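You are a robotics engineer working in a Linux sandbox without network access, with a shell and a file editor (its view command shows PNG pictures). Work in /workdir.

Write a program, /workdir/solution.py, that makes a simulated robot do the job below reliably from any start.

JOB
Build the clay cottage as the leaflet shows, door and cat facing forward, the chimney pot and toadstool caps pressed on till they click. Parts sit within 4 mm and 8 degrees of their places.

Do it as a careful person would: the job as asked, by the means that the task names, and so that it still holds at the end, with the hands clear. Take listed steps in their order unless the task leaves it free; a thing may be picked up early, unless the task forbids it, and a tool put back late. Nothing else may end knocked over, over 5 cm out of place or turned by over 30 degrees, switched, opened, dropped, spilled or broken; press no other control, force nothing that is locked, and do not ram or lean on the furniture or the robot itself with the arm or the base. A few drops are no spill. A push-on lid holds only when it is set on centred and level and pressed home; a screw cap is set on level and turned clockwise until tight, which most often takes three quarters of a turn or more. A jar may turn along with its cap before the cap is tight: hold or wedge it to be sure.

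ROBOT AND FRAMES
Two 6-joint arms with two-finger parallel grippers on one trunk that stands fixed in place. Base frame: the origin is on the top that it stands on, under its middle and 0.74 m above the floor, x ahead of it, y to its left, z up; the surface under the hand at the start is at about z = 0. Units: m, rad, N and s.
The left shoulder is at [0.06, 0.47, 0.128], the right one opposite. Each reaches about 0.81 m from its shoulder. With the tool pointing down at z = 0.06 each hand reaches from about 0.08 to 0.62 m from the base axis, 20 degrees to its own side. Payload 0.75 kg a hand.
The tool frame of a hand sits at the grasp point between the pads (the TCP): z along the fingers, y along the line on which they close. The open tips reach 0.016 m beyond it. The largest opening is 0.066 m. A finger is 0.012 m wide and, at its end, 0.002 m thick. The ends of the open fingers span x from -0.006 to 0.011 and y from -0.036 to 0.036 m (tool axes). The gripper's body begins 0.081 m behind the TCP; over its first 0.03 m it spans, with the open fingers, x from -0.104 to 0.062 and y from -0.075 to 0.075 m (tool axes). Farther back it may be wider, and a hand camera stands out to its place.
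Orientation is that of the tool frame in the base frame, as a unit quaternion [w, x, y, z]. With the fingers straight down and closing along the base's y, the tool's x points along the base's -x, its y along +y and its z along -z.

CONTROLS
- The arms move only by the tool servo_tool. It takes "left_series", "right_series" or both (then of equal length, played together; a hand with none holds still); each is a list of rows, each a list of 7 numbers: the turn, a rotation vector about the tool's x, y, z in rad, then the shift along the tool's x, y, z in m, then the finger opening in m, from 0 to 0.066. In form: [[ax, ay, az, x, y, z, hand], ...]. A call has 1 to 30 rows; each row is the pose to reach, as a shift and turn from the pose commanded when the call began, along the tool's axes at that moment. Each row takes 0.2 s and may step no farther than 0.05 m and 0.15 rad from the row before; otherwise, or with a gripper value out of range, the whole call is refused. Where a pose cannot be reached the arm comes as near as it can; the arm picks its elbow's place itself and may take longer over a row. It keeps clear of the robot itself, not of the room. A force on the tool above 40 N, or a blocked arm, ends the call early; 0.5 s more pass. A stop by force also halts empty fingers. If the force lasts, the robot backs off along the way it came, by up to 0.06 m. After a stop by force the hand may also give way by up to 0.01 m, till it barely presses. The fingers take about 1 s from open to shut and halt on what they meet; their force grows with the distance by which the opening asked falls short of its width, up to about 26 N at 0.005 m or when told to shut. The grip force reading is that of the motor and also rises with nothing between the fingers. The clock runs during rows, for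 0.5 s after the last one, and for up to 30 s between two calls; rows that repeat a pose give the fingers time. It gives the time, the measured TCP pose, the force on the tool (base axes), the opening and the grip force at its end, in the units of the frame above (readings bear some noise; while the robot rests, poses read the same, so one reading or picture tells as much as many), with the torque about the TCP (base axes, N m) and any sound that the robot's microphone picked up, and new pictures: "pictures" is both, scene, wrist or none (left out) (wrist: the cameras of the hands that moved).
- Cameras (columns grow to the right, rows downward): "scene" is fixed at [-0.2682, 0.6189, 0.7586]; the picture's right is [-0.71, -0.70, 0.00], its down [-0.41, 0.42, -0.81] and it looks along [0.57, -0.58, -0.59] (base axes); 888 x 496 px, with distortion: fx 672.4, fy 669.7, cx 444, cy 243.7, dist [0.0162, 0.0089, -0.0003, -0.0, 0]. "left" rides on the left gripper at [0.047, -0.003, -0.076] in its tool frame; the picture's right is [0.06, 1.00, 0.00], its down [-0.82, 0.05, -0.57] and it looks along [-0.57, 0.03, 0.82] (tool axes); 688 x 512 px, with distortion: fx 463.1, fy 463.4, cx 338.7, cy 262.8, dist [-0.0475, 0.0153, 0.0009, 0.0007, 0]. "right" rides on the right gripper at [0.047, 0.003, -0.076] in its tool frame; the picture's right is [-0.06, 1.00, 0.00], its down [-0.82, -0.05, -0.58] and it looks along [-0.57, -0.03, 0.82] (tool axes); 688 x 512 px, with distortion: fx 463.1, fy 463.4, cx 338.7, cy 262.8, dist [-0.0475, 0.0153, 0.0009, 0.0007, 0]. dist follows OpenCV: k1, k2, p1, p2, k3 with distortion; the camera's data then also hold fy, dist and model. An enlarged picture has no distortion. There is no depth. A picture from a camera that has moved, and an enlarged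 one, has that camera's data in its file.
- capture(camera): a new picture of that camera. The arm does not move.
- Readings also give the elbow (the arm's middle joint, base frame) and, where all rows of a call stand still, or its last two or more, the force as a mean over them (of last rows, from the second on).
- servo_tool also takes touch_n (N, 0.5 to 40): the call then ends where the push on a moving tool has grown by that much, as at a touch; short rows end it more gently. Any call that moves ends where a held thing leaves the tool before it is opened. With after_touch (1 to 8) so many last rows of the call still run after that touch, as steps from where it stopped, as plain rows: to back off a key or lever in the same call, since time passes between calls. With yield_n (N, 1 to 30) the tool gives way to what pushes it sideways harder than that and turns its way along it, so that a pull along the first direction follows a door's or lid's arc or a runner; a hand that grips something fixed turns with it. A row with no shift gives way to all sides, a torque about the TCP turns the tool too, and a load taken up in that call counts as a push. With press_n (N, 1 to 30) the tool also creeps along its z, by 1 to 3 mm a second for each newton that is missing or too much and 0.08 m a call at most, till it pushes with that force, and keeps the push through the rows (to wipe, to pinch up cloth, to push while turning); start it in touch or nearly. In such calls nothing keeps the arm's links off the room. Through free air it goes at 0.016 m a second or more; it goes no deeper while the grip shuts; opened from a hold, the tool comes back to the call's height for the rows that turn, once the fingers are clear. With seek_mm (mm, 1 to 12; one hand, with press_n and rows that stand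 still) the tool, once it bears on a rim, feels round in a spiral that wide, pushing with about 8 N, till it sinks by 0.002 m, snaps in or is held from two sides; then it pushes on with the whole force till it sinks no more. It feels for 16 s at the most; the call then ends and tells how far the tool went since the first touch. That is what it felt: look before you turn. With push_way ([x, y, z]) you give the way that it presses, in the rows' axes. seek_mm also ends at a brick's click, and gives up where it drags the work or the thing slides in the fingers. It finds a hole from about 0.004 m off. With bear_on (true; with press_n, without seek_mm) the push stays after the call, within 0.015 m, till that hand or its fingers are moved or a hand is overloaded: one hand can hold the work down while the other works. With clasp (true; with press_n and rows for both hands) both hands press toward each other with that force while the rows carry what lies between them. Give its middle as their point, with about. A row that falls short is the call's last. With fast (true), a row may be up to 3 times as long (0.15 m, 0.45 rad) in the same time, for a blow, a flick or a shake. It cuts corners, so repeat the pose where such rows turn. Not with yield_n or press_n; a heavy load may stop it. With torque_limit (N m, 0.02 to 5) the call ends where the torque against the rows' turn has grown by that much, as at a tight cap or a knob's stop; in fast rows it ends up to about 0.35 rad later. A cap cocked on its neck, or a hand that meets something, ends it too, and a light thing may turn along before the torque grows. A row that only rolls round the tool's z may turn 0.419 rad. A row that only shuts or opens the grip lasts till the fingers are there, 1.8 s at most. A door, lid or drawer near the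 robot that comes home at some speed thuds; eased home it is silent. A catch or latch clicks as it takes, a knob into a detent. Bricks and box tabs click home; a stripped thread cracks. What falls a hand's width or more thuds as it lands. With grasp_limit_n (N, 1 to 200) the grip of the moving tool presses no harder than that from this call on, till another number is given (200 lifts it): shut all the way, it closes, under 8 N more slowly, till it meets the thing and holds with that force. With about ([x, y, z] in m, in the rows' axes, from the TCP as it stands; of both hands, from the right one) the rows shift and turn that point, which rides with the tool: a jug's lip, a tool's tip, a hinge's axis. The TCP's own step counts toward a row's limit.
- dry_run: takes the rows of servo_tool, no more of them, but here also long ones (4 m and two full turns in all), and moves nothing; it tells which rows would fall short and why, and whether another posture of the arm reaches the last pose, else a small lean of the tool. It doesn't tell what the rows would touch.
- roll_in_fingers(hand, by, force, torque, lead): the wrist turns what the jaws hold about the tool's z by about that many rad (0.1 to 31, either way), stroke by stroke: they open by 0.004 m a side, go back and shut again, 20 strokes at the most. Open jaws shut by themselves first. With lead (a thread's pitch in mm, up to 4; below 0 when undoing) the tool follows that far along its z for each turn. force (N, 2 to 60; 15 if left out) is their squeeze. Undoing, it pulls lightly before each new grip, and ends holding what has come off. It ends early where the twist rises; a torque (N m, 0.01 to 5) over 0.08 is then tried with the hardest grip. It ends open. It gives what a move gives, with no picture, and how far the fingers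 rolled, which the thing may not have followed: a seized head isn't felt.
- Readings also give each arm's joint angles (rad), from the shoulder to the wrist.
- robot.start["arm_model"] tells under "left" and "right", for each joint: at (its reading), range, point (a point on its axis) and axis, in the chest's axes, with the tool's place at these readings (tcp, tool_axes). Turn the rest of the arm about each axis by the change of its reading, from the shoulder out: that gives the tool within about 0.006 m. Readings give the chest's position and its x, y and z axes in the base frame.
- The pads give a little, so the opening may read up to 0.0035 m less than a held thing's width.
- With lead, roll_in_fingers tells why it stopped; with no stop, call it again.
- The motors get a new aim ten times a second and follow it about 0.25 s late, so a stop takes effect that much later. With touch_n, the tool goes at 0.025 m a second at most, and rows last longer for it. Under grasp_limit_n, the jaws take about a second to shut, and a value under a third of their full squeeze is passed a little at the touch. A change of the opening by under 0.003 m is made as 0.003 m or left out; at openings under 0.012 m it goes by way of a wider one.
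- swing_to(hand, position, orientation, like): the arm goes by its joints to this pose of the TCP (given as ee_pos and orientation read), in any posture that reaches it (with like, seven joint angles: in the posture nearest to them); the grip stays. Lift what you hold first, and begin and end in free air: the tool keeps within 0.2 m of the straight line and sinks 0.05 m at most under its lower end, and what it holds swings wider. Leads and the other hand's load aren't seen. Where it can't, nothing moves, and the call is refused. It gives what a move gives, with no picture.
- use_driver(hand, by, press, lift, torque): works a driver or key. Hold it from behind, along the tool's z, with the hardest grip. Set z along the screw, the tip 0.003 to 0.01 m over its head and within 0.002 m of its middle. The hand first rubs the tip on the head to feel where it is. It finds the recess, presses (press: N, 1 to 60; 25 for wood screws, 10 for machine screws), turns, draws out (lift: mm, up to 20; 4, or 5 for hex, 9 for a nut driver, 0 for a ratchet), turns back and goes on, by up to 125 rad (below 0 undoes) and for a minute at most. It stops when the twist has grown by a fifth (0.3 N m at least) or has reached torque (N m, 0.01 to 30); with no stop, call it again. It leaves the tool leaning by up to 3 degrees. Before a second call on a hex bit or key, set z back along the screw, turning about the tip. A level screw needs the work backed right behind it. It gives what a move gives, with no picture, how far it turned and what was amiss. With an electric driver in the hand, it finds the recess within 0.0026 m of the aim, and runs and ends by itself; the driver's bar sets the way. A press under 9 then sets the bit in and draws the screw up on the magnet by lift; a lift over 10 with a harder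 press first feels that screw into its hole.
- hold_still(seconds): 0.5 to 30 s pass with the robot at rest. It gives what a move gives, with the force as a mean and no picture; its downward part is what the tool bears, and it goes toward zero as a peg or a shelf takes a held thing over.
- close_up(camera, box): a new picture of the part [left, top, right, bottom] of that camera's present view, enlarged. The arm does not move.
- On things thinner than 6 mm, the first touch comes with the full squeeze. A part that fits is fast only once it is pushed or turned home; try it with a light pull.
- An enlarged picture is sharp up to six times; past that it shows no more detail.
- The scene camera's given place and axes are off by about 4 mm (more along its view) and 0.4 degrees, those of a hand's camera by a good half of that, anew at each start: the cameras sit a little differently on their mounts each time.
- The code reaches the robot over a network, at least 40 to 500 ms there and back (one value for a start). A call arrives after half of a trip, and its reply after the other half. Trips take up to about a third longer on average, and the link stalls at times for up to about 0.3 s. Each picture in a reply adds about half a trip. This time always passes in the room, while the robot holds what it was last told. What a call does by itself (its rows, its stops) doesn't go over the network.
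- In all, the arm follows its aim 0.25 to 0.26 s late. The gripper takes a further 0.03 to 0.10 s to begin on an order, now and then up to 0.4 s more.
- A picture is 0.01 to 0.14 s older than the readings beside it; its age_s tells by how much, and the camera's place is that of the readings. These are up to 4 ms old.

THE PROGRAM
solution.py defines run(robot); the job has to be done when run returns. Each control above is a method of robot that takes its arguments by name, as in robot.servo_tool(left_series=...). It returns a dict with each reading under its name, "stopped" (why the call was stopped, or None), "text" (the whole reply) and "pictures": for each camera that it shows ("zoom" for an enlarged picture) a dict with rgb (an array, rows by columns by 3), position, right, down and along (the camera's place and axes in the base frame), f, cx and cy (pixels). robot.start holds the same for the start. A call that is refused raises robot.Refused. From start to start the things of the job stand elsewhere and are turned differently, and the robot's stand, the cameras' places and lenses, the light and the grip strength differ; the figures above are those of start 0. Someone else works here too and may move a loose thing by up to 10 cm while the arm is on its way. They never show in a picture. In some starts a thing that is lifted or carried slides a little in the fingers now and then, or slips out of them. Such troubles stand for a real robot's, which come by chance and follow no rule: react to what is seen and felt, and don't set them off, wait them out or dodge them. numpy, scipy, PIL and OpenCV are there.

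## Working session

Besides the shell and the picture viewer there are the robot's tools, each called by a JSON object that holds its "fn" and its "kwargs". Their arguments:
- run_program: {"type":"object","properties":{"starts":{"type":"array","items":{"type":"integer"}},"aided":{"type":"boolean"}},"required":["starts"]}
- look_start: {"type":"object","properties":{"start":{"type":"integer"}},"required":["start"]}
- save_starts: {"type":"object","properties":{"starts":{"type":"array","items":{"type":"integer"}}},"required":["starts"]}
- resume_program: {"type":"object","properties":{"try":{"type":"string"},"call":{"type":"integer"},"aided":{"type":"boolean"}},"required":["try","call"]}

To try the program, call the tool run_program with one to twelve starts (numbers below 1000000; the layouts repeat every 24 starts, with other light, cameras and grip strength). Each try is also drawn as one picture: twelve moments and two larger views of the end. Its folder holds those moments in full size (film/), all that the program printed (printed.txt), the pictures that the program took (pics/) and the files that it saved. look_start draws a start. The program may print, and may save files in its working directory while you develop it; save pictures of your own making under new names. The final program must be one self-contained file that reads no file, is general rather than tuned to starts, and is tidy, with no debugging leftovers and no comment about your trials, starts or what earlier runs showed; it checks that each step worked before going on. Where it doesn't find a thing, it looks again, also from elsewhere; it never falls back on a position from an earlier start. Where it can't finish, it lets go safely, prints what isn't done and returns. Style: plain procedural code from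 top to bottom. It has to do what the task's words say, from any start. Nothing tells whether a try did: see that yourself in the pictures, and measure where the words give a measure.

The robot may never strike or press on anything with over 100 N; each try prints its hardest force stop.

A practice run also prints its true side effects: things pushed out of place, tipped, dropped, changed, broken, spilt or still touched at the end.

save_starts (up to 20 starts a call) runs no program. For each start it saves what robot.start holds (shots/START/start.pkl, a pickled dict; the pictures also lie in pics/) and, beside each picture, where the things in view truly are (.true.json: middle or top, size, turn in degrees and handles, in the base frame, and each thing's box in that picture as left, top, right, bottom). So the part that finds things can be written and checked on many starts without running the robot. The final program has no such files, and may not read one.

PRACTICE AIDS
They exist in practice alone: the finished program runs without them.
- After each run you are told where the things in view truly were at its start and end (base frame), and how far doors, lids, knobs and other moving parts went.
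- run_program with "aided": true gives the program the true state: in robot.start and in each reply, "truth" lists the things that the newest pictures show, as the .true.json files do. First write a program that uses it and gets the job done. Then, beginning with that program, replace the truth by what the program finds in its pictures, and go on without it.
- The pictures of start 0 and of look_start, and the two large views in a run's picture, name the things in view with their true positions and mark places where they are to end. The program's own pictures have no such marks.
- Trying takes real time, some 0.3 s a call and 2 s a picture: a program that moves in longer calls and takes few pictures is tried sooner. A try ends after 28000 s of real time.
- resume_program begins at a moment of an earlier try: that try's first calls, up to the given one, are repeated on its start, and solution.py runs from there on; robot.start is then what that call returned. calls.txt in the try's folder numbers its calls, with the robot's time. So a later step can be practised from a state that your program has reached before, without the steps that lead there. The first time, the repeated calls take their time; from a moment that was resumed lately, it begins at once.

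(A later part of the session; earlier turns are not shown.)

```bash
cd /workdir; cat src/4_arms.py src/5_world.py
```

```text
# ---------------------------------------------------------------- the arms

WIDE_OPEN = 0.066
STIFFNESS = np.array([265, 265, 223, 100, 100, 100])  # N m / rad


def rotation_of(quaternion):
    return Rotation.from_quat(np.roll(quaternion, -1)).as_matrix()


def camera_of(picture):
    axes = np.array([picture["right"], picture["down"], picture["along"]]).T
    return frame(Rotation.from_matrix(axes).as_matrix(), picture["position"])


def new_arm(side, start):
    """An arm holds things like a board does, so it too has a holder and a pose in that holder's frame."""
    tool = frame(rotation_of(start[side + "_orientation"]), start[side + "_ee_pos"])
    picture = start["pictures"][side]
    rgb = picture["rgb"].astype(np.float32)
    grey = np.median(rgb[:150, :, 1]) * np.array([0.95, 1, 0.86])
    mount = inv(tool) @ camera_of(picture)
    return Record(side=side, holder=None, local=tool, q=None, offsets=np.zeros(6), mount=mount, aim=None,
                  trim=np.zeros(6), opening=WIDE_OPEN, asked=WIDE_OPEN, table=table_colour(rgb, grey), load=None, parked=True)


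def note(bench, reply):
    """Takes in the readings of a reply. The tool's position refines the coarser joint angles."""
    bench.clicks += any(word in str(reply.get("heard")) for word in ("snap", "click"))
    for side, arm in bench.arms.items():
        q = np.delete(reply[side + "_joint angles"], 2) * JOINT_SIGNS[side]
        lever = jacobian(side, q)[:3]
        miss = np.array(reply[side + "_ee_pos"]) - forward(side, q)[:3, 3]
        arm.q = q + lever.T @ np.linalg.solve(lever @ lever.T + 0.03 * np.eye(3), miss)
        arm.local, arm.opening = forward(side, arm.q + arm.offsets), reply[side + "_grip_width"]


def lag(arm, q, way):
    """How far the joints come to rest beyond their aims: they sag with the reach, and trail by their friction."""
    reach = norm(apply(forward(arm.side, q), -0.1 * UP)[:2] - SHOULDER[arm.side][:2])
    return (np.array([0, 50 * reach - 4, 7.3, 0, 0, 0]) - way * np.array([0.7, 24 * reach + 2, 5, 1.5, 1.5, 2.5])) * 1e-3


def arrive(bench, arm, aim, reply):
    """Takes in the reply to a move. After an early stop the motors' aim is known only roughly."""
    note(bench, reply)
    arm.aim = aim
    if reply["stopped"]:
        arm.aim = forward(arm.side, arm.q - lag(arm, arm.q, 0))
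        raise Trouble("the " + arm.side + " hand was stopped: " + reply["stopped"])
    return reply


def swing(bench, arm, tool):
    """Goes by the joints to a pose in free air."""
    q = inverse(arm.side, tool) - arm.offsets
    q -= lag(arm, q, np.clip((q - arm.q) / 0.03, -1, 1))
    aim = forward(arm.side, q)
    arm.trim = 0.7 * arm.trim
    arrive(bench, arm, aim, bench.robot.swing_to(hand=arm.side, position=aim[:3, 3].tolist(),
                                                 orientation=np.roll(Rotation.from_matrix(aim[:3, :3]).as_quat(), 1).tolist(),
                                                 like=np.insert(q * JOINT_SIGNS[arm.side], 2, 0).tolist()))


def play(bench, arm, aims, **options):
    """Sends the motors through these aims, one in each row."""
    rows = [np.r_[np.roll(untwist(inv(arm.aim) @ aim), 3), arm.asked].tolist() for aim in aims]
    return arrive(bench, arm, aims[-1], bench.robot.servo_tool(**{arm.side + "_series": rows}, **options))


def glide(bench, arm, goal, stride=0.02, free=True, **options):
    """Moves straight to a pose, leading each joint by its friction. In free air it learns that lead."""
    step = untwist(inv(arm.local) @ goal)
    rows = int(min(max(norm(step[:3]) / stride, norm(step[3:]) / 0.08), 26)) + 1
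    path = np.array([inverse(arm.side, between(arm.local, goal, k / rows)) - arm.offsets for k in range(rows + 1)])
    ways = np.clip(np.diff(path, axis=0) * rows / 4e-4, -1, 1)
    aims = [forward(arm.side, q - lag(arm, q, way) + arm.trim) for q, way in zip(path[1:], ways)]
    reply = play(bench, arm, aims + aims[-1:] * 2, **options)
    if free:
        arm.trim = 0.97 * arm.trim + 0.35 * np.clip(path[-1] - arm.q, -0.008, 0.008)
    return reply


def seek(bench, arm):
    """Has the hand feel round for the hole on whose rim its load is about to bear."""
    note(bench, bench.robot.servo_tool(**{arm.side + "_series": [[0, 0, 0, 0, 0, 0, arm.asked]] * 3},
                                       press_n=4, seek_mm=4, push_way=(-arm.aim[2, :3]).tolist()))
    arm.aim = forward(arm.side, arm.q - lag(arm, arm.q, 0))


def set_fingers(bench, arm, opening, **options):
    arm.asked = float(np.clip(opening, 0, WIDE_OPEN))
    return play(bench, arm, [arm.aim], **options)


def view_of(arm, picture):
    """A picture without distortion, with its camera's pose and the part that the fingers leave free."""
    rgb = picture["rgb"]
    if "dist" in picture:
        lens, plain = [np.array([[picture["f"], 0, picture["cx"]], [0, picture[key], picture["cy"]], [0, 0, 1]]) for key in ("fy", "f")]
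        maps = cv2.initUndistortRectifyMap(lens, np.array(picture["dist"], float), None, plain, rgb.shape[1::-1], cv2.CV_32FC1)
        rgb = cv2.remap(rgb, *maps, cv2.INTER_CUBIC, borderMode=cv2.BORDER_REPLICATE)
    rgb = rgb.astype(np.float32)
    view = Record(arm=arm, q=arm.q, pose=arm.local @ arm.mount, rgb=rgb, table=table_colour(rgb, arm.table), maps={}, shade=0.0,
                  focal=picture["f"], centre=np.array([picture["cx"], picture["cy"]]), free=np.ones(rgb.shape[:2], np.float32))
    view.free = uncovered(view, [(inv(arm.mount), fingers(arm.opening))], 3)
    return view


def uncovered(view, shapes, margin):
    """The free part of a picture without these shapes, given by their poses in the camera's frame."""
    free = view.free.copy()
    for seen, solids in shapes:
        for body in solids:
            points = apply(seen, body.points)
            if points[:, 2].min() > 0.003:
                hull = cv2.convexHull(project(view, points).clip(-3e4, 3e4).astype(np.int32))
                cv2.fillConvexPoly(free, hull, 0)
                cv2.polylines(free, [hull], True, 0, 2 * margin + 1)
    return free


def snap(bench, arm):
    return view_of(arm, play(bench, arm, [arm.aim], pictures="wrist")["pictures"][arm.side])


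def enlarge(bench, view, point, times):
    """A closer picture of a point of the present view."""
    size = np.array(view.rgb.shape[1::-1])
    corner = np.clip(project(view, apply(inv(view.pose), point)) - size / times / 2, 0, size - size / times)
    reply = bench.robot.close_up(camera=view.arm.side, box=np.r_[corner, corner + size / times].astype(int).tolist())
    return Record(**{**vars(view_of(view.arm, reply["pictures"]["zoom"])), "table": view.table})


# ---------------------------------------------------------------- the things on the table

WORK_AREA = np.array([[-0.12, -0.62], [0.66, 0.42]])
CAMERA_SCATTER = spread(0.5, 0.5, 0.5, 0.15, 0.15, 0.15)  # of a calibrated camera from one pose to the next
SEATED = spread(1, 1, 1, 1.5, 1.5, 1.5)  # of a part about its seat
GOOD_FIT = 0.27
STORES = ("rack", "stand")


def pose_of(thing):
    return thing.local if thing.holder is None else pose_of(thing.holder) @ thing.local


def middle_of(thing):
    return apply(pose_of(thing), thing.kind.centre)


def the(bench, name):
    return next(thing for thing in bench.things if thing.name == name)


def base_of(thing):
    """The thing on the table that carries this one."""
    return thing if thing.holder is None else base_of(thing.holder)


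def family(bench, thing):
    """A thing and all that it holds."""
    return [thing] + [member for part in bench.things if part.holder is thing for member in family(bench, part)]


def new_thing(bench, name, local, holder=None, seat=None):
    thing = Record(name=name, kind=KINDS[name], holder=holder, local=local, seat=seat, cov=SEATED, floor=0.0,
                   lost=False, known_way_round=False, clicked=False)
    bench.things.append(thing)
    return thing


def is_held(bench, part):
    return any(arm.load is part for arm in bench.arms.values())


def lose(thing):
    """Notes that a thing is not where it was, and has to be looked for."""
    thing.holder, thing.local, thing.seat, thing.lost = None, pose_of(thing), None, True


def empty_sockets(bench, thing):
    filled = [id(part.seat) for part in bench.things if part.holder is thing]
    return [place for place in thing.kind.sockets if id(place) not in filled]


def shape_of(bench, thing):
    """Its solids and the mouths of its empty holes."""
    return thing.kind.solids + [place.mouth for place in empty_sockets(bench, thing) if place.mouth]


def placed(body, pose):
    return Record(**{**vars(body), "points": apply(pose, body.points), "centre": apply(pose, body.centre),
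                     "planes": body.planes @ inv(pose), "sides": body.sides @ inv(pose)})


def assembly(bench, thing):
    """The shape of a thing with all that it holds."""
    return shape_of(bench, thing) + [placed(body, part.local) for part in bench.things if part.holder is thing for body in assembly(bench, part)]


def stocked(name):
    """The solids of a thing as it comes: the rack and the stand are full."""
    solids = list(KINDS[name].solids)
    for place in KINDS[name].sockets:
        parts = KINDS[place.holds].solids if place.holds and name in STORES else []
        solids += [placed(body, place.seat) for body in parts] or ([place.mouth] if place.mouth else [])
    return solids


def in_front(bench, view, *ignored):
    """Poses in the camera's frame and solids of all that might hide a thing."""
    hands = [(inv(view.pose) @ arm.local, fingers(arm.opening) + GRIPPER_BODY) for arm in bench.arms.values()
             if arm is not view.arm and not arm.parked]
    return hands + [(inv(view.pose) @ pose_of(thing), thing.kind.solids) for thing in bench.things
                    if not thing.lost and not any(thing is other for other in ignored)]


def colour_map(view, colour):
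    if "tones" not in view.maps:
        view.maps["tones"] = tone(view, cv2.GaussianBlur(view.rgb, (0, 0), 1.0).clip(0))
    if colour not in view.maps:
        view.maps[colour] = likeness(view.maps["tones"], colour).astype(np.float32)
    return view.maps[colour]


def patches(view, free, name):
    """Places on the table under the patches that have the colour and about the size of such a thing."""
    sort = KINDS[name]
    mask = cv2.morphologyEx(((colour_map(view, sort.colour) > 0.5) * free).astype(np.uint8), cv2.MORPH_OPEN, np.ones((3, 3)))
    _, _, stats, centres = cv2.connectedComponentsWithStats(cv2.morphologyEx(mask, cv2.MORPH_CLOSE, np.ones((5, 5))))
    sizes, places = np.sort(np.ptp(sort.points, axis=0)), []
    for area, centre in zip(stats[1:, cv2.CC_STAT_AREA], centres[1:]):
        ray = view.pose[:3, :3] @ np.r_[(centre - view.centre) / view.focal, 1]
        depth = (sort.centre[2] - view.pose[2, 3]) / min(ray[2], -1e-3)
        place, area = view.pose[:3, 3] + ray * depth, area * (depth / view.focal) ** 2
        least = 0.04 * sizes[1] * sizes[2] if sort.radius > 0.06 else 0.3 * sizes[0] * sizes[1]
        if least < area < 2 * sizes[1] * sizes[2] and np.all((place[:2] > WORK_AREA[0]) & (place[:2] < WORK_AREA[1])):
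            places.append((area, place[:2]))
    return [place for _, place in sorted(places, key=lambda item: -item[0])[:6]]


def slide(view, free, solids, pose, reach, pitch):
    """Slides a shape over the table to where its colours lie inside its outline and not outside."""
    seen, steps = inv(view.pose) @ pose, np.arange(-reach, reach + pitch / 2, pitch)
    scale = view.focal / max(apply(seen, solids[0].centre)[2], 0.05)
    line = outline(view, seen, solids, spacing=max(5.0, solids[0].radius * scale / 12), whole=True)
    grid = np.array([(x, y, 0) for x in steps for y in steps])
    offsets, worth = (grid @ view.pose[:3, :3]).astype(np.float32), np.zeros(len(grid))
    for colour in set(line.colours) & set(COLOURS) - {"cream"}:
        k = (line.colours == colour) & ~line.inner
        if k.any():
            image = np.dstack([colour_map(view, colour), free])
            inside, outside = [sample(image, project(view, offsets[:, None] + apply(seen, points).astype(np.float32)), cv2.BORDER_CONSTANT)
                               for points in (line.points[k] + side * max(2.0, 0.8 * pitch * scale) * line.outward[k] for side in (-1, 1))]
            worth += np.sum((inside[..., 0] - outside[..., 0] - 0.15) * inside[..., 1] * outside[..., 1], 1)
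    return worth.max() / max(len(line.points), 1), moved(pose, grid[worth.argmax()])


def resting_poses(name, fallen):
    """The ways in which a thing may rest on the table, with its middle over the origin."""
    sort = KINDS[name]
    leans = [turn("y", np.pi / 2)] if name == "pot" and not fallen else [np.eye(4)]
    if fallen:
        leans += [turn("y", np.pi / 2)] if sort.symmetry == 0 else [turn("x", np.pi / 2), turn("x", -np.pi / 2)]
    poses = []
    for lean in leans:
        middle = apply(lean, sort.centre)
        rest = moved(lean, -np.r_[middle[:2], apply(lean, sort.points)[:, 2].min()])
        headings = 1 if sort.symmetry == 0 and lean[2, 2] ** 2 > 0.5 else 36 if sort.radius > 0.06 else 18
        poses += [turn("z", 2 * np.pi * k / headings) @ rest for k in range(headings)]
    return poses


def doubt(view, pose, sliding, turning, camera=CAMERA_SCATTER):
    """The covariance of a pose as seen, for a thing that may be so many mm and degrees off on the table."""
    upright = frame(pose[:3, :3].T) @ shift()
    return carried(spread(sliding, sliding, 0.6, 0.3, 0.3, turning), upright) + carried(camera, inv(pose) @ view.pose)


def search(bench, view, name, solids, fallen=False, camera=CAMERA_SCATTER):
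    """All that looks like such a thing in a picture, apart from the things already known."""
    sort, others = KINDS[name], in_front(bench, view)
    free, found = uncovered(view, others, 3), []
    for place in patches(view, free, name):
        reach = sort.radius * (1 if sort.radius > 0.06 else 0.4)
        rough = [slide(view, free, solids, moved(rest, np.r_[place, 0]), reach, reach / (12 if sort.radius > 0.06 else 4))
                 for rest in resting_poses(name, fallen)]
        tried, fits = [], []
        for worth, pose in sorted(rough, key=lambda item: -item[0]):
            if worth > 0.04 and len(tried) < 4 and all(np.trace(pose[:3, :3].T @ other[:3, :3]) < 2.7 for other in tried):
                tried.append(pose)
                pose = max((slide(view, free, solids, pose @ turn("z", k * 3.3 * DEG), reach / 6, reach / 30) for k in (-1, 0, 1)),
                           key=lambda item: item[0])[1] if sort.radius > 0.06 else pose
                fits.append(track(view, inv(view.pose) @ pose, solids, doubt(view, pose, 2.5, 3 if sort.radius > 0.06 else 8, camera), others))
        fits = [fit for fit in fits if fit and fit.score > GOOD_FIT and fit.share > 0.15]
        found += sorted(fits, key=lambda fit: -fit.score * fit.count ** 0.5)[:1]
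    return found


def on_table(pose, sort, floor=0.0):
    """The nearest pose in which the thing rests squarely on the table, or on a top at this height."""
    axis = np.argmax(abs(pose[2, :3]))
    up = pose[:3, axis] * np.sign(pose[2, axis])
    rotation = Rotation.from_rotvec(np.cross(up, UP)).as_matrix() @ pose[:3, :3]
    if sort.symmetry == 0 and axis < 2:
        rotation = (turn("z", np.arctan2(pose[1, 2], pose[0, 2])) @ turn("y", np.pi / 2))[:3, :3]
    middle = apply(pose, sort.centre) - rotation @ sort.centre
    return frame(rotation, np.r_[middle[:2], floor - (sort.points @ rotation[2]).min()])


def calibrate(bench, sightings):
    """Fits the arms' joint offsets, the cameras' mounts and the things' places to the sightings."""
    things = list({id(seen.thing): seen.thing for seen in sightings}.values())
    column = {id(owner): 12 * k for k, owner in enumerate(bench.arms.values())}
    column.update({id(thing): 24 + 3 * k for k, thing in enumerate(things)})
    for tolerance in (30, 10, 4, 3, 3):
        normal, pull = np.eye(24 + 3 * len(things)), np.zeros(24 + 3 * len(things))
        for arm in bench.arms.values():
            k = column[id(arm)]
            normal[k:k + 6, k:k + 6], pull[k:k + 6] = np.eye(6) / 0.03 ** 2, -arm.offsets / 0.03 ** 2
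            normal[k + 6:k + 12, k + 6:k + 12] = inv(arm.mount_cov)
            pull[k + 6:k + 12] = -inv(arm.mount_cov) @ untwist(inv(arm.first_mount) @ arm.mount)
        for seen in sightings:
            arm, pose = seen.view.arm, seen.thing.local
            tool = forward(arm.side, seen.view.q + arm.offsets)
            expected = inv(tool @ arm.mount) @ pose
            effect = np.c_[-adjoint(inv(pose) @ shift(*tool[:3, 3])) @ jacobian(arm.side, seen.view.q + arm.offsets),
                           -adjoint(inv(expected)), adjoint(frame(pose[:3, :3].T))[:, [0, 1, 5]]]
            keep = inv(np.eye(6) + seen.fit.info @ carried(CAMERA_SCATTER, inv(expected)))
            miss = untwist(inv(seen.fit.seen) @ expected)
            info, force = keep @ seen.fit.info, keep @ (seen.fit.pull - seen.fit.info @ miss)
            seen.misfit = np.sqrt(max(miss @ info @ miss, 0))
            weight = 1 / (1 + (seen.misfit / tolerance) ** 2)
            columns = np.r_[column[id(arm)] + np.arange(12), column[id(seen.thing)] + np.arange(3)]
            normal[np.ix_(columns, columns)] += weight * effect.T @ info @ effect
            pull[columns] += weight * effect.T @ force
        step = np.linalg.solve(normal, pull)
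        for arm in bench.arms.values():
            k = column[id(arm)]
            arm.offsets, arm.mount = arm.offsets + step[k:k + 6], arm.mount @ twist(step[k + 6:k + 12])
            arm.local, arm.cov = forward(arm.side, arm.q + arm.offsets), inv(normal)[k:k + 12, k:k + 12]
        for thing in things:
            x, y, heading = step[column[id(thing)]:][:3]
            thing.local = frame(turn("z", heading)[:3, :3] @ thing.local[:3, :3], thing.local[:3, 3] + [x, y, 0])


def calibrate_mount(arm, view):
    """The fingertips show where the camera really sits on the hand."""
    seen, whole = inv(arm.mount), Record(**{**vars(view), "free": np.ones_like(view.free)})
    whole.free[330:] = 0
    fit = track(whole, seen, fingers(arm.opening)[:2], carried(spread(2.5, 2.5, 3, 0.2, 0.2, 0.2), arm.mount))
    arm.mount_cov = spread(2.5, 2.5, 3, 0.2, 0.2, 0.2)
    if fit and fit.score > GOOD_FIT:
        arm.mount, arm.mount_cov = inv(fit.seen), carried(fit.cov + spread(0.3, 0.2, 0.3, 0, 0, 0), fit.seen)
    arm.first_mount, arm.cov = arm.mount, np.diag(np.r_[np.full(6, 0.025 ** 2), np.diag(arm.mount_cov)])


def camera_doubt(view):
    """Brings a picture's pose up to date with the calibration, and tells how uncertain it still is."""
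    arm = view.arm
    tool = forward(arm.side, view.q + arm.offsets)
    view.pose = tool @ arm.mount
    effect = np.c_[adjoint(inv(view.pose) @ shift(*tool[:3, 3])) @ jacobian(arm.side, view.q + arm.offsets), np.eye(6)]
    return effect @ arm.cov @ effect.T + CAMERA_SCATTER


def take_stock(bench, views, name, count, sightings):
    """Finds so many things of a kind in the pictures, and adds all sightings of them."""
    fits = []
    for view in sorted(views, key=lambda view: -colour_map(view, KINDS[name].colour).sum()):
        fits += [(view, fit) for fit in search(bench, view, name, stocked(name), camera=camera_doubt(view))]
        if count == 1 and any(fit.score > 0.42 and fit.share > 0.5 for _, fit in fits):
            break
    for view, fit in sorted(fits, key=lambda item: -item[1].score * item[1].share ** 0.5):
        pose = on_table(view.pose @ fit.seen, KINDS[name])
        known = [thing for thing in bench.things if thing.name == name]
        if len(known) < count and all(norm(thing.local[:2, 3] - pose[:2, 3]) > 0.03 for thing in known):
            thing = new_thing(bench, name, pose)
            sightings.append(Record(view=view, thing=thing, fit=fit))
            for other in sorted(views, key=lambda other: (other.arm is not view.arm, norm(other.pose[:3, 3] - view.pose[:3, 3])))[1:]:
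                calibrate(bench, sightings)
                cov = camera_doubt(other)
                again = track(other, inv(other.pose) @ thing.local, stocked(name), doubt(other, thing.local, 2, 1, cov), in_front(bench, other, thing))
                if again and again.score > GOOD_FIT and again.share > 0.15:
                    sightings.append(Record(view=other, thing=thing, fit=again))
            for place in thing.kind.sockets if name in STORES else ():
                if place.holds:
                    new_thing(bench, place.holds, place.seat, thing, place)
    for view in views:
        view.maps.pop(KINDS[name].colour, None)


def locate(bench, view, thing, sliding=2.0, turning=1.5):
    """Fits a thing that stands on the table to a picture, if need be with all that it holds; None if too little shows."""
    pose, members = on_table(thing.local, thing.kind, thing.floor), family(bench, thing)
    guess, cov = inv(view.pose) @ pose, doubt(view, pose, sliding, turning)
    fit = track(view, guess, shape_of(bench, thing), cov, in_front(bench, view, thing))
    fits = [fit] if fit and fit.count > 60 else []
    if len(members) > 1 and not (fits and fit.score > 0.45):
        fit = track(view, guess, assembly(bench, thing), cov, in_front(bench, view, *members))
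    fits += [fit] if fit and fit.count > 30 else []
    return max(fits, key=lambda fit: fit.score, default=None)


def good(fit):
    return fit is not None and fit.score > GOOD_FIT


def observe_part(bench, view, part):
    """Brings the pose of a part in its holder up to date from a picture; returns the fit, or None."""
    cov = part.cov + (spread(1.5, 1.5, 0.3, 0.2, 0.2, 2) if part.name == "roof" else spread(0.3, 0.3, 0.3, 0.2, 0.2, 0.2))
    fit = track(view, inv(view.pose) @ pose_of(part), part.kind.solids, cov, in_front(bench, view, part), 3.0)
    if fit and fit.score > GOOD_FIT:
        part.local, part.cov = inv(pose_of(part.holder)) @ view.pose @ fit.seen, fit.cov
        return fit
    return None


def about_pinch(local, *sigmas):
    """The covariance of a held part's pose from its deviations in the tool's axes, turning about the fingertips."""
    return carried(spread(*sigmas), inv(local) @ shift(*PINCH))


def observe_load(bench, view):
    """Refines from the hand's own picture how a part lies in the fingers; tells whether it lies about as it did."""
    arm, part = view.arm, view.arm.load
    shaded = Record(**{**vars(view), "free": np.ones_like(view.free), "shade": 0.7})
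    others = in_front(bench, view, part) + [(inv(arm.mount), fingers(arm.opening))]
    near, far = [track(shaded, inv(arm.mount) @ part.taken, part.kind.solids, about_pinch(part.taken, *sigmas), others, 3.0)
                 for sigmas in ((0.35, 0.15, 0.35, 0.3, 0.4, 0.3), (3, 0.3, 3, 1, 8, 1))]
    if near is None or near.score < 0.15 or (far and far.score > near.score + 0.08):
        return False
    part.local = arm.mount @ near.seen
    return True


def measure_load(bench, view, arm):
    """Measures in the other hand's picture how a part lies in the fingers; tells whether it could."""
    part, seen, hand = arm.load, inv(view.pose) @ arm.local, fingers(arm.opening)
    tips = track(view, seen, hand[:2], spread(3, 3, 3, 0.3, 0.3, 0.3), [(seen, hand[2:])], 3.0)
    if not good(tips):
        return False
    shaded, others = Record(**{**vars(view), "shade": 0.4}), [(tips.seen, hand + GRIPPER_BODY)]
    guesses = [shift(*PINCH) @ turn("y", angle * DEG) @ shift(*-PINCH) @ part.taken for angle in (0, -12, 12, -25, 25, -40, 40, -60, 60)]
    fits = [track(shaded, tips.seen @ guess, part.kind.solids, about_pinch(guess, 3, 0.2, 3, 0.5, 5, 0.5), others, 3.0) for guess in guesses]
    fit = max(filter(None, fits), key=lambda fit: fit.score * fit.count ** 0.5, default=None)
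    if fit is None or fit.score < 0.15:
        return False
    part.local = part.taken = inv(tips.seen) @ fit.seen
    return True
```

```bash
cd /workdir; cat src/6_plans.py src/8_job.py
```

```text
# ---------------------------------------------------------------- grips and free ways

def grips(height, width, headings, tilts, cost=0.0, at=(0, 0)):
    """Ways to hold a part: the tool's pose in the part's frame, with the fingertips at this height."""
    return [Record(width=width * MM, cost=cost + (tilt / 25) ** 2, leeway=0.0,
                   tool=shift(at[0] * MM, at[1] * MM, height * MM) @ turn("z", heading * DEG) @ turn("y", np.pi - tilt * DEG) @ shift(*-PINCH))
            for heading in headings for tilt in tilts]


TAKING_GAP, LEAVING_GAP = 0.012, 0.008  # how much wider than a part the fingers open
EASY_CARRY = 12
TILTS = (0, -10, 10, -20, 20, -30, 30)
GRIPS = {
    "light": grips(13.5, 38, [0], TILTS[:5]),
    "log": grips(46, 14, [0], TILTS),
    "wall": grips(59, 6, [0], TILTS),
    "door": grips(59, 6, [0, 180], TILTS),
    "roof": grips(46, 12, [0, 180], TILTS, at=(1, 0)),
    "pot": grips(13, 18, [0], (-75, -65, -55, -45, 45, 55, 65, 75), -4) + grips(13, 18, [0], (-110, -90, 90, 110), -7) + grips(13, 18, [0], TILTS[:3]),
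    "stem": grips(25, 14, [0], TILTS),
    "cap": grips(2.5, 32, [0], TILTS[:5]),
    "cat": grips(20, 19.7, [90, 270], TILTS),
    "fence": grips(29, 43.7, [90], TILTS + (-40, 40)),
}

ROBOT_SKIN = skin([solid(rod(0, 0, 0, 38, 50), "finger"), solid(rod(0, 0, 38, 85, 38), "finger"),
                   solid(np.vstack([ring(0, 0, 60, 27), ring(-110, 0, 480, 27)]), "finger")]
                  + [solid(rod(60, y, low, high, radius), "finger")
                     for y in (-470, 470) for low, high, radius in ((0, 22, 108), (22, 85, 72), (85, 170, 55))], 0.012)
HAND_SKIN = skin(fingers(WIDE_OPEN) + GRIPPER_BODY, 0.015)


def obstacles(bench, *ignored):
    """Points on all that the hand must stay clear of."""
    return np.vstack([ROBOT_SKIN] + [apply(pose_of(thing), thing.kind.skin) for thing in bench.things
                                     if not thing.lost and not any(thing is other for other in ignored)])


def other_arm(bench, arm):
    return bench.arms["left" if arm.side == "right" else "right"]


def around_arm(bench, arm):
    """The obstacles for a hand on its way, among them the other hand."""
    return np.vstack([obstacles(bench, arm.load), apply(other_arm(bench, arm).local, HAND_SKIN)])


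def hand_shape(opening, load=None):
    """The solids of the hand, each with the room that it needs beyond that of the fingertips."""
    solids = [(body, np.eye(4), room * MM) for body, room in zip(fingers(opening) + GRIPPER_BODY, (0, 0, 2, 2, 2, 2, 3, 3, 3, 6))]
    return solids + [(body, load.local, 0) for body in (load.kind.solids if load else []) if not body.flat]


def clearance(tool, shape, points):
    """About how far the hand is from the table and the points, up to 30 mm."""
    least = 0.03
    points = apply(inv(tool), points[np.sum((points - apply(tool, -0.07 * UP)) ** 2, 1) < 0.22 ** 2])
    for body, pose, room in shape:
        least = min(least, apply(tool @ pose, body.points)[:, 2].min() + 0.003 - room)
        near = points[np.sum((points - apply(pose, body.centre)) ** 2, 1) < (body.radius + 0.03) ** 2]
        if len(near):
            least = min(least, (apply(inv(pose), near) @ body.planes[:, :3].T + body.planes[:, 3]).max(1).min() - room)
    return least


def stance_cost(arm, tool, shape, points, leeway=0.0):
    """How awkward it is to work with the tool at this pose, and to come and go."""
    if abs(tool[2, 1]) > 0.12 or tool[2, 2] > 0.01:
        return np.inf
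    poses = [tool, tool @ shift(z=-0.02), tool @ shift(z=-0.05), moved(tool, 0.02 * UP), moved(tool, 0.05 * UP)]
    angles = [inverse(arm.side, pose) for pose in poses + [moved(tool, min(0.1, 0.19 - tool[2, 3]) * UP)]]
    room = min(joint_room(q - arm.offsets) for q in angles)
    if room < 0.06 or np.ptp(angles, axis=0).max() > 1:
        return np.inf
    gap = min(clearance(pose, shape, points) for pose in poses) - leeway
    return np.inf if gap < 0.0015 else 0.012 / gap + 0.35 / room + 0.05 * angles[0][5] ** 2


def variants(sort, round_count=24):
    """The turns about its own axis that leave a part as it was."""
    count = sort.symmetry or round_count
    return [turn("z", 2 * np.pi * k / count) for k in range(count)]


def best_stance(arm, sort, pose, tool, shape, points, leeway=0.0):
    """The cost and the equivalent pose of the part at which a grip is least awkward."""
    return min(((stance_cost(arm, pose @ spin @ tool, shape, points, leeway), pose @ spin) for spin in variants(sort)), key=lambda item: item[0])


def seat_pose(holder, place):
    """Where a part comes to rest when it is put in a place."""
    return place.seat if holder is None else moved(pose_of(holder) @ place.seat, place.tight * UP)


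def standoff(arm, poses, shape, points):
    """The first of these poses that is well clear of everything, or else the last that the arm reaches."""
    poses = [pose for pose in poses if joint_room(inverse(arm.side, pose) - arm.offsets) > 0.03] or poses[:1]
    return next((pose for pose in poses if clearance(pose, shape, points) > 0.012), poses[-1])


def stances(part, pose, options, points, gap):
    """The cost and the part's equivalent pose for each pair of arm and grip that can work at a pose."""
    found = []
    for arm, grip in options:
        if norm(pose[:3, 3] - SHOULDER[arm.side]) < 0.8:
            cost, spun = best_stance(arm, part.kind, pose, grip.tool, hand_shape(grip.width + gap), points, grip.leeway)
            found += [Record(arm=arm, grip=grip, cost=cost, spin=inv(pose) @ spun)] if cost < np.inf else []
    return found


def best_carry(part, known, pose, points, gap):
    """The cheapest of the stances known for one end of a carry, counting its other end at this pose too."""
    carries = [Record(**{**vars(one), "cost": one.grip.cost + one.cost + other.cost})
               for one in known for other in stances(part, pose, [(one.arm, one.grip)], points, gap)]
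    return min(carries, key=lambda carry: carry.cost, default=None)


def stopovers(bench, part, points):
    """Free places where a part can wait for another grip or hand, the handiest first: holders and sockets."""
    rack, stops = the(bench, "rack"), []
    for store in (thing for thing in bench.things if thing.name in STORES):
        fitting = ("door", "wall") if part.name in ("door", "wall", "fence") else (part.name,)
        stops += [(store, place) for place in empty_sockets(bench, store) if place.holds in fitting]
    if part.name in ("door", "wall", "fence", "log"):
        return stops
    spots = [(None, np.array([x, y, 0])) for x in np.arange(0.10, 0.46, 0.015) for y in np.arange(-0.36, 0.14, 0.015)]
    spots += [(rack, np.array([0, y, 0.016])) for y in (-0.08, -0.06, -0.04) if part.name == "roof"]
    needed, ranked = norm(part.kind.points[:, :2], axis=1).max() + 0.012, []
    for holder, spot in spots:
        position = apply(pose_of(holder), spot) if holder else spot
        room = norm(points[(points[:, 2] > position[2] + 0.005) & (points[:, 2] < 0.2), :2] - position[:2], axis=1).min() - needed
        reach = max(norm(position[:2] - shoulder[:2]) for shoulder in SHOULDER.values())
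        ranked += [(reach - min(room, 0.03), position, holder, spot)] if room > 0 else []
    chosen, rests = [], resting_poses(part.name, False)
    for _, position, holder, spot in sorted(ranked, key=lambda item: item[0]):
        if len(chosen) < 8 and all(norm(position - other) > 0.035 for other in chosen):
            chosen.append(position)
            stops += [(holder, Record(seat=moved(rest, spot), depth=0, tight=0, floor=spot[2])) for rest in rests]
    return stops


def present_hold(part):
    grip = Record(tool=inv(part.local), width=part.width, cost=0.0, leeway=-0.002)
    return Record(arm=part.holder, grip=grip, cost=0.0)


def plan_step(bench, part, holder, place, avoid=None):
    """The next carry of a part toward its place: straight there, or to a stopover."""
    points, options = obstacles(bench, part), list(product(bench.arms.values(), GRIPS[part.name]))
    taking = [present_hold(part)] if is_held(bench, part) else stances(part, pose_of(part), options, points, TAKING_GAP)
    direct = best_carry(part, taking, seat_pose(holder, place), points, LEAVING_GAP)
    best = (direct.cost + 100 * (place is avoid), direct, holder, place) if direct else (np.inf, None, None, None)
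    if best[0] > EASY_CARRY:
        leaving = stances(part, seat_pose(holder, place), options, points, LEAVING_GAP)
        for tried, (store, stop) in enumerate(stopovers(bench, part, points)):
            if best[0] < EASY_CARRY + tried / 2 and tried >= 6:
                break
            second = best_carry(part, leaving, seat_pose(store, stop), points, TAKING_GAP)
            first = second and best_carry(part, taking, seat_pose(store, stop), points, LEAVING_GAP)
            if first and first.cost + second.cost + 2 + 100 * (stop is avoid) < best[0]:
                best = (first.cost + second.cost + 2 + 100 * (stop is avoid), first, store, stop)
    if best[1] is None:
        raise Trouble("no hand can carry the " + part.name + " to its place")
    return best[1:]


def travel(bench, arm, goal):
    """Takes the hand to a pose in free air, over the things that are in the way."""
    shape, points = hand_shape(arm.asked if not arm.load else arm.opening, arm.load), around_arm(bench, arm)
    ends = [inverse(arm.side, pose) for pose in (arm.local, goal)]
    margin = min(0.018, *[clearance(pose, shape, points) - 0.002 for pose in (arm.local, goal)])
    ways = [[]]
    for height in (0.10, 0.13, 0.16, 0.19, 0.22, 0.26, 0.30):
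        raised = [inverse(arm.side, moved(pose, (height - pose[2, 3]) * UP)) for pose in (arm.local, goal) if pose[2, 3] < height - 0.01]
        ways.append([np.clip(q, JOINT_LOW + 0.06, JOINT_HIGH - 0.06) for q in raised])
    ways += [way[:1] + [np.array([(ends[0][0] + ends[1][0]) / 2, -0.35, 1.75, 0, 1.7, (ends[0][5] + ends[1][5]) / 2])] + way[1:] for way in ways[3:]]
    for way in ways:
        legs = list(zip([ends[0]] + way, way + [ends[1]]))
        steps = [(a + (b - a) * part, min(k + part, len(legs) - k - part)) for k, (a, b) in enumerate(legs)
                 for part in np.linspace(0, 1, int(np.abs(b - a).max() / 0.05) + 3)]
        if all(clearance(forward(arm.side, q), shape, points) > margin for q, _ in steps):
            try:
                for _, q in legs:
                    swing(bench, arm, forward(arm.side, q))
                arm.parked = False
                return
            except bench.robot.Refused:
                continue
    raise Trouble("there is no free way for the " + arm.side + " hand")


# ---------------------------------------------------------------- the job

LEAFLET = ("light", "log", "door", "wall", "roof", "pot", "stem", "cap", "cat", "fence")


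def make_safe(bench):
    """After a trouble: notes what has left the fingers, and lifts the hands off the work."""
    for arm in bench.arms.values():
        if arm.load:
            set_fingers(bench, arm, 0)
            notice_loss(arm)
        if not arm.load and arm.asked == 0:
            set_fingers(bench, arm, arm.opening + TAKING_GAP)
        if arm.local[2, 3] < 0.17:
            glide(bench, arm, moved(arm.local, 0.045 * UP), 0.008, free=False)
        if not arm.load and arm.asked < WIDE_OPEN:
            set_fingers(bench, arm, WIDE_OPEN)


def find_the_lost(bench):
    for thing in bench.things:
        if thing.lost and thing.holder is None:
            find(bench, thing)


def bring(bench, part, holder, place):
    """Carries a part to its place, by way of stopovers if need be, and tries again after troubles."""
    misfits = []
    for _ in range(16):
        try:
            find_the_lost(bench)
            if is_held(bench, part) and not part.steady:
                examine(bench, part.holder)
            if part.name in OTHER_WAYS and not part.known_way_round:
                check_way_round(bench, part)
            plan, store, stop = plan_step(bench, part, holder, place, misfits[-1] if len(misfits) > 2 else None)
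            if not is_held(bench, part):
                if part.name == "roof" and stop is place:
                    scout(bench, plan.arm, holder, place)
                pick(bench, part, plan)
            misfits = [] if put(bench, part, store, stop) else misfits + [stop]
            if part.seat is place and part.holder is holder:
                return
        except Trouble as trouble:
            print("Trying again, because", trouble)
            make_safe(bench)
    raise Trouble("the " + part.name + " could not be fitted")


def offset(part):
    """How far a part is from its place: the distance of its middle, and the angle."""
    wrong = min((untwist(shift(*-part.kind.centre) @ inv(part.seat.seat @ spin) @ part.local @ shift(*part.kind.centre))
                 for spin in variants(part.kind, 360)), key=lambda step: norm(step[3:]))
    return norm(wrong[:3]), norm(wrong[3:])


def open_places(bench):
    """The sockets of the cottage that are empty or whose part has yet to click, in the leaflet's order."""
    cottage = family(bench, the(bench, "lawn"))
    places = [(holder, place, None) for holder in cottage for place in empty_sockets(bench, holder)]
    places += [(part.holder, part.seat, part) for part in cottage[1:] if part.seat.tight and not part.clicked]
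    return sorted(places, key=lambda item: (LEAFLET.index(item[1].holds), item[2] is None))


def next_part(bench, name):
    parts = [thing for thing in bench.things if thing.name == name and base_of(thing).name != "lawn"]
    return min(parts, key=lambda part: norm(middle_of(part) - SHOULDER["right"]))


def inspect(bench, arounds):
    """Looks the cottage over from some sides; returns the parts that are out of place or were not seen."""
    arm, lawn = bench.arms["right"], the(bench, "lawn")
    park(bench, other_arm(bench, arm))
    parts, fits = family(bench, lawn)[1:], []
    for around in arounds:
        view = look_at(bench, arm, middle_of(lawn) + 0.03 * UP, 0.3, around)
        update_base(bench, view, lawn)
        fits += [(part, observe_part(bench, view, part)) for part in parts]
    print("inspect", [(part.name, round(offset(part)[0] * 1000, 1), round(offset(part)[1] / DEG, 1), [fit and round(fit.score, 2) for other, fit in fits if other is part]) for part in parts])


def build(bench):
    for _ in range(40):
        if not open_places(bench):
            return
        holder, place, part = open_places(bench)[0]
        if part is None:
            bring(bench, next_part(bench, place.holds), holder, place)
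            continue
        try:
            find_the_lost(bench)
            press(bench, part)
        except Trouble as trouble:
            print("Trying again, because", trouble)
            make_safe(bench)
    raise Trouble("the tries are used up")
```

```bash
cd /workdir; cat src/7_handling.py
```

```text
# ---------------------------------------------------------------- taking stock

KIT = {"lawn": 1, "rack": 1, "stand": 1, "roof": 1, "leaflet": 1, "cap": 2, "cat": 1, "pot": 1, "light": 1, "stem": 2}
# Where each camera looks to see its side of the table: x, y, distance, heading and tilt.
SURVEY = {
    "left": [(0.43, 0.22, 0.36, -10, -5), (0.40, 0.02, 0.36, -45, 0), (0.24, 0.08, 0.30, -110, -10),
             (0.10, 0.16, 0.34, -70, -20), (0.24, 0.10, 0.28, -20, 5)],
    "right": [(0.42, -0.46, 0.36, 0, -15), (0.38, -0.31, 0.34, 50, -15), (0.22, -0.42, 0.32, -15, -20), (0.18, -0.31, 0.30, 70, -10),
              (0.05, -0.24, 0.34, 120, -15), (0.23, -0.13, 0.32, 100, 5), (0.22, 0.03, 0.34, 65, 10), (0.28, -0.17, 0.30, 10, -20),
              (0.44, -0.14, 0.36, 45, 0)],
}


def viewpoint(arm, target, distance, heading, tilt):
    """The pose of the tool from which its camera sees a point just above the gap between the fingers."""
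    tool = pointing((0, 0, 0), heading, tilt)
    return moved(tool, target - apply(tool @ arm.mount, np.array([0, -0.14, 1]) * distance))


def bearing(arm, point):
    return np.arctan2(*(point - SHOULDER[arm.side])[1::-1])


def park(bench, arm):
    if not arm.parked:
        travel(bench, arm, pointing((0.28, SHOULDER[arm.side][1], 0.26)))
        arm.parked = True


def look_at(bench, arm, target, distance=0.3, around=0):
    """A picture of a point, taken from about so many degrees round from the arm's own side."""
    shape, points = hand_shape(WIDE_OPEN, arm.load), around_arm(bench, arm)
    options = product(range(-120, 121, 20), range(-20, 50, 10))
    for heading, tilt in sorted(options, key=lambda option: abs(option[0] - around) / 2 + abs(option[1] + 10)):
        tool = viewpoint(arm, target, distance, bearing(arm, target) + heading * DEG, tilt * DEG)
        if joint_room(inverse(arm.side, tool) - arm.offsets) > 0.1 and clearance(tool, shape, points) > 0.025:
            travel(bench, arm, tool)
            return snap(bench, arm)
    raise Trouble("the " + arm.side + " camera cannot look there")


def nearer_arm(bench, point):
    return bench.arms["left" if point[1] > 0.08 else "right"]


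def missing(bench):
    return [name for name, count in KIT.items() if sum(thing.name == name for thing in bench.things) < count]


def survey(bench):
    views, sightings = [], []
    for side, arm in bench.arms.items():
        calibrate_mount(arm, view_of(arm, bench.robot.start["pictures"][side]))
        for x, y, distance, heading, tilt in SURVEY[side]:
            swing(bench, arm, viewpoint(arm, np.array([x, y, 0]), distance, heading * DEG, tilt * DEG))
            views.append(snap(bench, arm))
        swing(bench, arm, pointing((0.28, SHOULDER[side][1], 0.26)))
    for name, count in KIT.items():
        take_stock(bench, views, name, count, sightings)
    for around, side in product((70, -70), ("right", "left")):
        for x, y, *_ in SURVEY[side]:
            if missing(bench):
                park(bench, other_arm(bench, bench.arms[side]))
                views.append(look_at(bench, bench.arms[side], np.array([x, y, 0]), 0.3, around))
                for name in missing(bench):
                    take_stock(bench, views[-1:], name, KIT[name], sightings)
    if set(missing(bench)) - {"leaflet"}:
        raise Trouble("not found: " + ", ".join(missing(bench)))
    calibrate(bench, sightings)


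def find(bench, thing):
    """Looks for a thing that is not where it was: first around that place, then all over the table."""
    last, members = middle_of(thing) * [1, 1, 0], family(bench, thing)
    solids = assembly(bench, thing)
    for member in members:
        member.lost = True
    looks = [(nearer_arm(bench, last).side, last, around) for around in (0, 70, -70)]
    looks += [(side, np.array([x, y, 0]), 0) for side in SURVEY for x, y, *_ in SURVEY[side]]
    for side, target, around in looks:
        arm = bench.arms[side]
        park(bench, other_arm(bench, arm))
        fits = [(view, fit) for view in [look_at(bench, arm, target, 0.34, around)] for fit in search(bench, view, thing.name, solids)]
        if fits:
            view, fit = max(fits, key=lambda item: item[1].score)
            thing.local, thing.floor, thing.known_way_round = on_table(view.pose @ fit.seen, thing.kind), 0.0, False
            for member in members:
                member.lost = False
            return
    raise Trouble("the " + thing.name + " is nowhere to be seen")


# ---------------------------------------------------------------- picking and placing

PRESSING = {"pot": (0.026, 0.013), "cap": (0.0168, 0.006)}  # the height at which the fingertips bear, and their opening
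OTHER_WAYS = {  # turns about its middle after which a part looks much the same from afar
    "pot": [turn("x", np.pi)], "cat": [turn("z", k * np.pi / 2) for k in (1, 2, 3)], "roof": [turn("z", np.pi)]}


def check_way_round(bench, part):
    """Takes a close look at a loose part, and turns its pose round if it then suits the picture better."""
    arm = nearer_arm(bench, middle_of(part))
    park(bench, other_arm(bench, arm))
    view = look_at(bench, arm, middle_of(part), 0.21 + part.kind.radius)
    update_base(bench, view, part)
    view = enlarge(bench, view, middle_of(part), 2.5) if part.kind.radius < 0.04 else view
    poses = [part.local @ shift(*part.kind.centre) @ flip @ shift(*-part.kind.centre) for flip in [np.eye(4)] + OTHER_WAYS[part.name]]
    fits = [track(view, inv(view.pose) @ pose, part.kind.solids, doubt(view, pose, 1.5, 6) + spread(0, 0, 0, 2, 2, 0), in_front(bench, view, part))
            for pose in poses]
    if not any(fits):
        raise Trouble("the " + part.name + " cannot be made out")
    part.local, part.known_way_round = view.pose @ max(filter(None, fits), key=lambda fit: fit.score).seen, True


def notice_loss(arm):
    """Tells whether the load has left the fingers; if so, it is lost somewhere below them."""
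    if arm.opening > arm.load.width - 0.004:
        return False
    lose(arm.load)
    arm.load = None
    return True


def check_load(bench, view):
    """Makes sure that the part is still in the fingers, and lies in them as it did."""
    part = view.arm.load
    if notice_loss(view.arm):
        raise Trouble("the " + part.name + " is not in the fingers")
    if not observe_load(bench, view) and part.alarms < 3:
        part.alarms, part.steady = part.alarms + 1, False
        raise Trouble("the " + part.name + " may have slid in the fingers")


def examine(bench, arm):
    """Holds the load up to the other hand's camera, which sees from the side how it lies in the fingers."""
    other, side = other_arm(bench, arm), np.sign(SHOULDER[arm.side][1])
    for x, y in ((0.25, 0.05), (0.33, 0.12), (0.18, 0.08)):
        park(bench, other)
        place = np.array([x, y * side, 0.22])
        travel(bench, arm, pointing(place, bearing(other, place) - side * np.pi / 2))
        travel(bench, other, viewpoint(other, middle_of(arm.load), 0.19 + arm.load.kind.radius, bearing(other, place), 35 * DEG))
        if measure_load(bench, snap(bench, other), arm):
            break
    arm.load.steady = True
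    park(bench, other)


def update_base(bench, view, base):
    """Brings a thing on the table up to date from a picture, which has to show it about where it was."""
    fit = locate(bench, view, base)
    if not good(fit):
        fit = max(filter(None, (fit, locate(bench, view, base, 7, 6))), key=lambda fit: fit.score, default=None)
    if good(fit) or (base.name in STORES and fit and fit.score > 0.15):
        base.local = view.pose @ fit.seen
    elif base.name not in STORES:
        lose(base)
        raise Trouble("the " + base.name + " is not where it was")


def witness(bench, arm, base):
    """Has the other hand's camera check that a thing which this hand's load hides is still in its place."""
    view = look_at(bench, other_arm(bench, arm), middle_of(base), 0.33)
    fit = locate(bench, view, base, 3, 2)
    if not good(fit) or norm(apply(view.pose @ fit.seen, base.kind.centre) - middle_of(base)) > 0.006:
        lose(base)
        raise Trouble("the " + base.name + " is not where it was")


def sight(bench, arm, thing):
    """Takes a picture and brings the load, a thing and what carries that thing up to date; tells whether it showed."""
    view = snap(bench, arm)
    if arm.load:
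        check_load(bench, view)
    if thing is None:
        return True
    base = base_of(thing)
    if arm.load and arm.load.name == "roof":
        if base.name == "lawn":
            witness(bench, arm, base)
        return True
    update_base(bench, view, base)
    wanted = [part for part in family(bench, base)[1:] if part is thing or part is thing.holder or part.name == "roof"]
    return all([observe_part(bench, view, part) or part is not thing for part in wanted])


def confirm(bench, arm, part):
    """Makes sure that a part is where it was put, if need be from other sides."""
    if sight(bench, arm, part):
        return
    for around in (0, 70, -70):
        look_at(bench, arm, middle_of(part), 0.24, around)
        if sight(bench, arm, part):
            return
    lose(part)
    raise Trouble("the " + part.name + " is not where it was put")


def scout(bench, arm, holder, place):
    """Looks at a place with the empty hand that is going to bring a part there."""
    park(bench, other_arm(bench, arm))
    set_fingers(bench, arm, WIDE_OPEN)
    update_base(bench, look_at(bench, arm, seat_pose(holder, place)[:3, 3] - 0.04 * UP, 0.23), base_of(holder))


def miss(arm, goal, point):
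    """Where a point of the tool is, as against its place when the tool is at the goal."""
    return apply(arm.local, point) - apply(goal, point)


def pick(bench, part, plan):
    arm, grip = plan.arm, plan.grip
    park(bench, other_arm(bench, arm))
    if arm.asked < WIDE_OPEN:
        set_fingers(bench, arm, WIDE_OPEN)
    planned = pose_of(part) @ plan.spin @ grip.tool
    travel(bench, arm, standoff(arm, [planned @ shift(z=-back) for back in np.arange(0.04, 0.12, 0.01)], hand_shape(WIDE_OPEN), obstacles(bench)))
    sight(bench, arm, part)
    spin = min(variants(part.kind, 360), key=lambda spin: norm((pose_of(part) @ spin @ grip.tool - planned)[:3, :3]))
    tool = pose_of(part) @ spin @ grip.tool
    if norm(untwist(inv(planned) @ tool) / [0.012, 0.012, 0.012, 0.3, 0.3, 0.3]) > 1:
        raise Trouble("the " + part.name + " lies otherwise than expected")
    set_fingers(bench, arm, grip.width + TAKING_GAP)
    glide(bench, arm, tool @ shift(z=-0.028))
    for _ in range(3):
        glide(bench, arm, tool @ shift(z=-0.012), 0.008)
        glide(bench, arm, tool, 0.004)
        if norm(miss(arm, tool, PINCH)) < 0.0014:
            break
    if norm(miss(arm, tool, PINCH)) > 0.003:
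        raise Trouble("something keeps the fingers from the " + part.name)
    set_fingers(bench, arm, 0)
    if abs(arm.opening + 0.001 - grip.width) > 0.003:
        raise Trouble("the fingers have missed the " + part.name)
    depth = part.seat.depth if part.seat else 0
    part.local = part.taken = moved(inv(grip.tool), -(tool[:3, :3].T @ miss(arm, tool, PINCH)) * [1, 0, 1])
    part.holder, part.seat, part.width, part.steady, part.alarms, arm.load = arm, None, grip.width, True, 0, part
    glide(bench, arm, moved(arm.local, (depth + 0.008) * UP), 0.005, free=False)
    glide(bench, arm, moved(arm.local, 0.025 * UP))
    sight(bench, arm, None)


def lower(bench, arm, over, place):
    """Lowers the held part from just above its place, feeling for the way in if it jams; tells whether it is in."""
    foot, enough = arm.load.local[:3, 3], 0.6 * place.depth if place.depth else -0.004
    for again in range(4):
        for height in (0.011, 0.0055, 0.002)[not again:]:
            glide(bench, arm, over(height), 0.002)
        if norm(miss(arm, over(0), foot)[:2]) < 0.0008 + 0.0001 * again or not place.depth:
            break
    for depth in (0.0035, 0.006, 0.0085, 0.0105, 0.012):
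        depth = min(depth, place.depth + 0.001)
        glide(bench, arm, over(-depth), 0.0013, free=False)
        reached = -miss(arm, over(0), foot)[2]
        if reached > place.depth - 0.0017 or depth - reached > 0.0028 or not place.depth:
            break
    if reached < enough and place.depth:
        glide(bench, arm, over(0.002 - min(reached, 0)), 0.002, free=False)
        seek(bench, arm)
    return -miss(arm, over(0), foot)[2] > enough


def let_go(bench, arm, part):
    """Opens the fingers a little, draws them back and opens them wide."""
    arm.load = None
    set_fingers(bench, arm, part.width + LEAVING_GAP)
    glide(bench, arm, arm.local @ shift(z=-0.015), 0.005, free=False)
    glide(bench, arm, arm.local @ shift(z=-0.035), free=False)
    set_fingers(bench, arm, WIDE_OPEN)


def spin_for(bench, part, holder, place):
    """The turn about its axis with which the held part goes best into a place."""
    hold = present_hold(part)
    found = stances(part, seat_pose(holder, place), [(hold.arm, hold.grip)], obstacles(bench, part), LEAVING_GAP)
    if not found:
        raise Trouble("the " + part.name + " cannot be put there as it is held")
    return found[0].spin


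def put(bench, part, holder, place):
    """Lines the held part up over a place by sight, lowers it in and lets go; tells whether it went in."""
    arm, spin, clicks = part.holder, spin_for(bench, part, holder, place), bench.clicks

    def over(height):
        return moved(seat_pose(holder, place) @ spin, (place.depth + height) * UP) @ inv(part.local)

    park(bench, other_arm(bench, arm))
    hovers = [over(height) for height in np.arange(0.04, 0.1, 0.01)]
    travel(bench, arm, standoff(arm, hovers, hand_shape(arm.opening, part), obstacles(bench, part)))
    sight(bench, arm, holder)
    glide(bench, arm, over(miss(arm, over(0), part.local[:3, 3])[2] - 0.007), 0.004)
    glide(bench, arm, over(0.011), 0.008)
    sight(bench, arm, holder)
    if not lower(bench, arm, over, place):
        glide(bench, arm, moved(arm.local, 0.015 * UP), 0.004, free=False)
        glide(bench, arm, hovers[0], 0.008, free=False)
        part.steady = False
        return False
    if place.depth:
        part.clicked = bench.clicks > clicks
        part.holder, part.local, part.seat, part.cov = holder, moved(place.seat, place.tight * (not part.clicked) * UP) @ spin, place, SEATED
    else:
        part.holder, part.local, part.floor = None, seat_pose(holder, place) @ spin, place.floor
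    let_go(bench, arm, part)
    confirm(bench, arm, part)
    return True


def press(bench, part):
    """Presses a part down with the fingertips, harder and harder, until it clicks."""
    height, opening = PRESSING[part.name]
    options = list(product(bench.arms.values(), grips(height / MM, opening / MM, [0], TILTS)))
    plan = min(stances(part, pose_of(part), options, obstacles(bench, part), 0), key=lambda plan: plan.cost + 3 * plan.grip.cost, default=None)
    if plan is None:
        raise Trouble("no hand can press on the " + part.name)
    arm, tool, clicks = plan.arm, pose_of(part) @ plan.spin @ plan.grip.tool, bench.clicks
    park(bench, other_arm(bench, arm))
    travel(bench, arm, moved(tool, 0.04 * UP))
    sight(bench, arm, part)
    set_fingers(bench, arm, opening)
    tool = moved(tool, apply(pose_of(part), height * UP) - apply(tool, PINCH))
    for gap in (0.02, 0.009, 0.003):
        glide(bench, arm, moved(tool, gap * UP), gap / 2)
    glide(bench, arm, moved(tool, -0.0015 * UP), 0.0015, free=False)
    start, lever = inverse(arm.side, arm.aim), jacobian(arm.side, arm.q)
    for force in range(3, 43, 3):
        start = start - np.linalg.solve(lever, np.r_[0.6 * miss(arm, tool, PINCH)[:2].clip(-0.001, 0.001), 0, 0, 0, 0]) * (force < 16)
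        reply = play(bench, arm, [forward(arm.side, start - lever[2] / STIFFNESS * (force - rest)) for rest in (2, 1, 0, 0)])
        if bench.clicks > clicks or reply[arm.side + "_wrist_force"][2] > 34:
            break
    play(bench, arm, [forward(arm.side, start - lever[2] / STIFFNESS * force * k / 6) for k in range(5, -1, -1)])
    glide(bench, arm, moved(arm.local, 0.04 * UP), 0.008, free=False)
    set_fingers(bench, arm, WIDE_OPEN)
    part.clicked = bench.clicks > clicks
    part.local, part.cov = moved(part.local, -part.seat.tight * part.clicked * UP), SEATED
    confirm(bench, arm, part)
```

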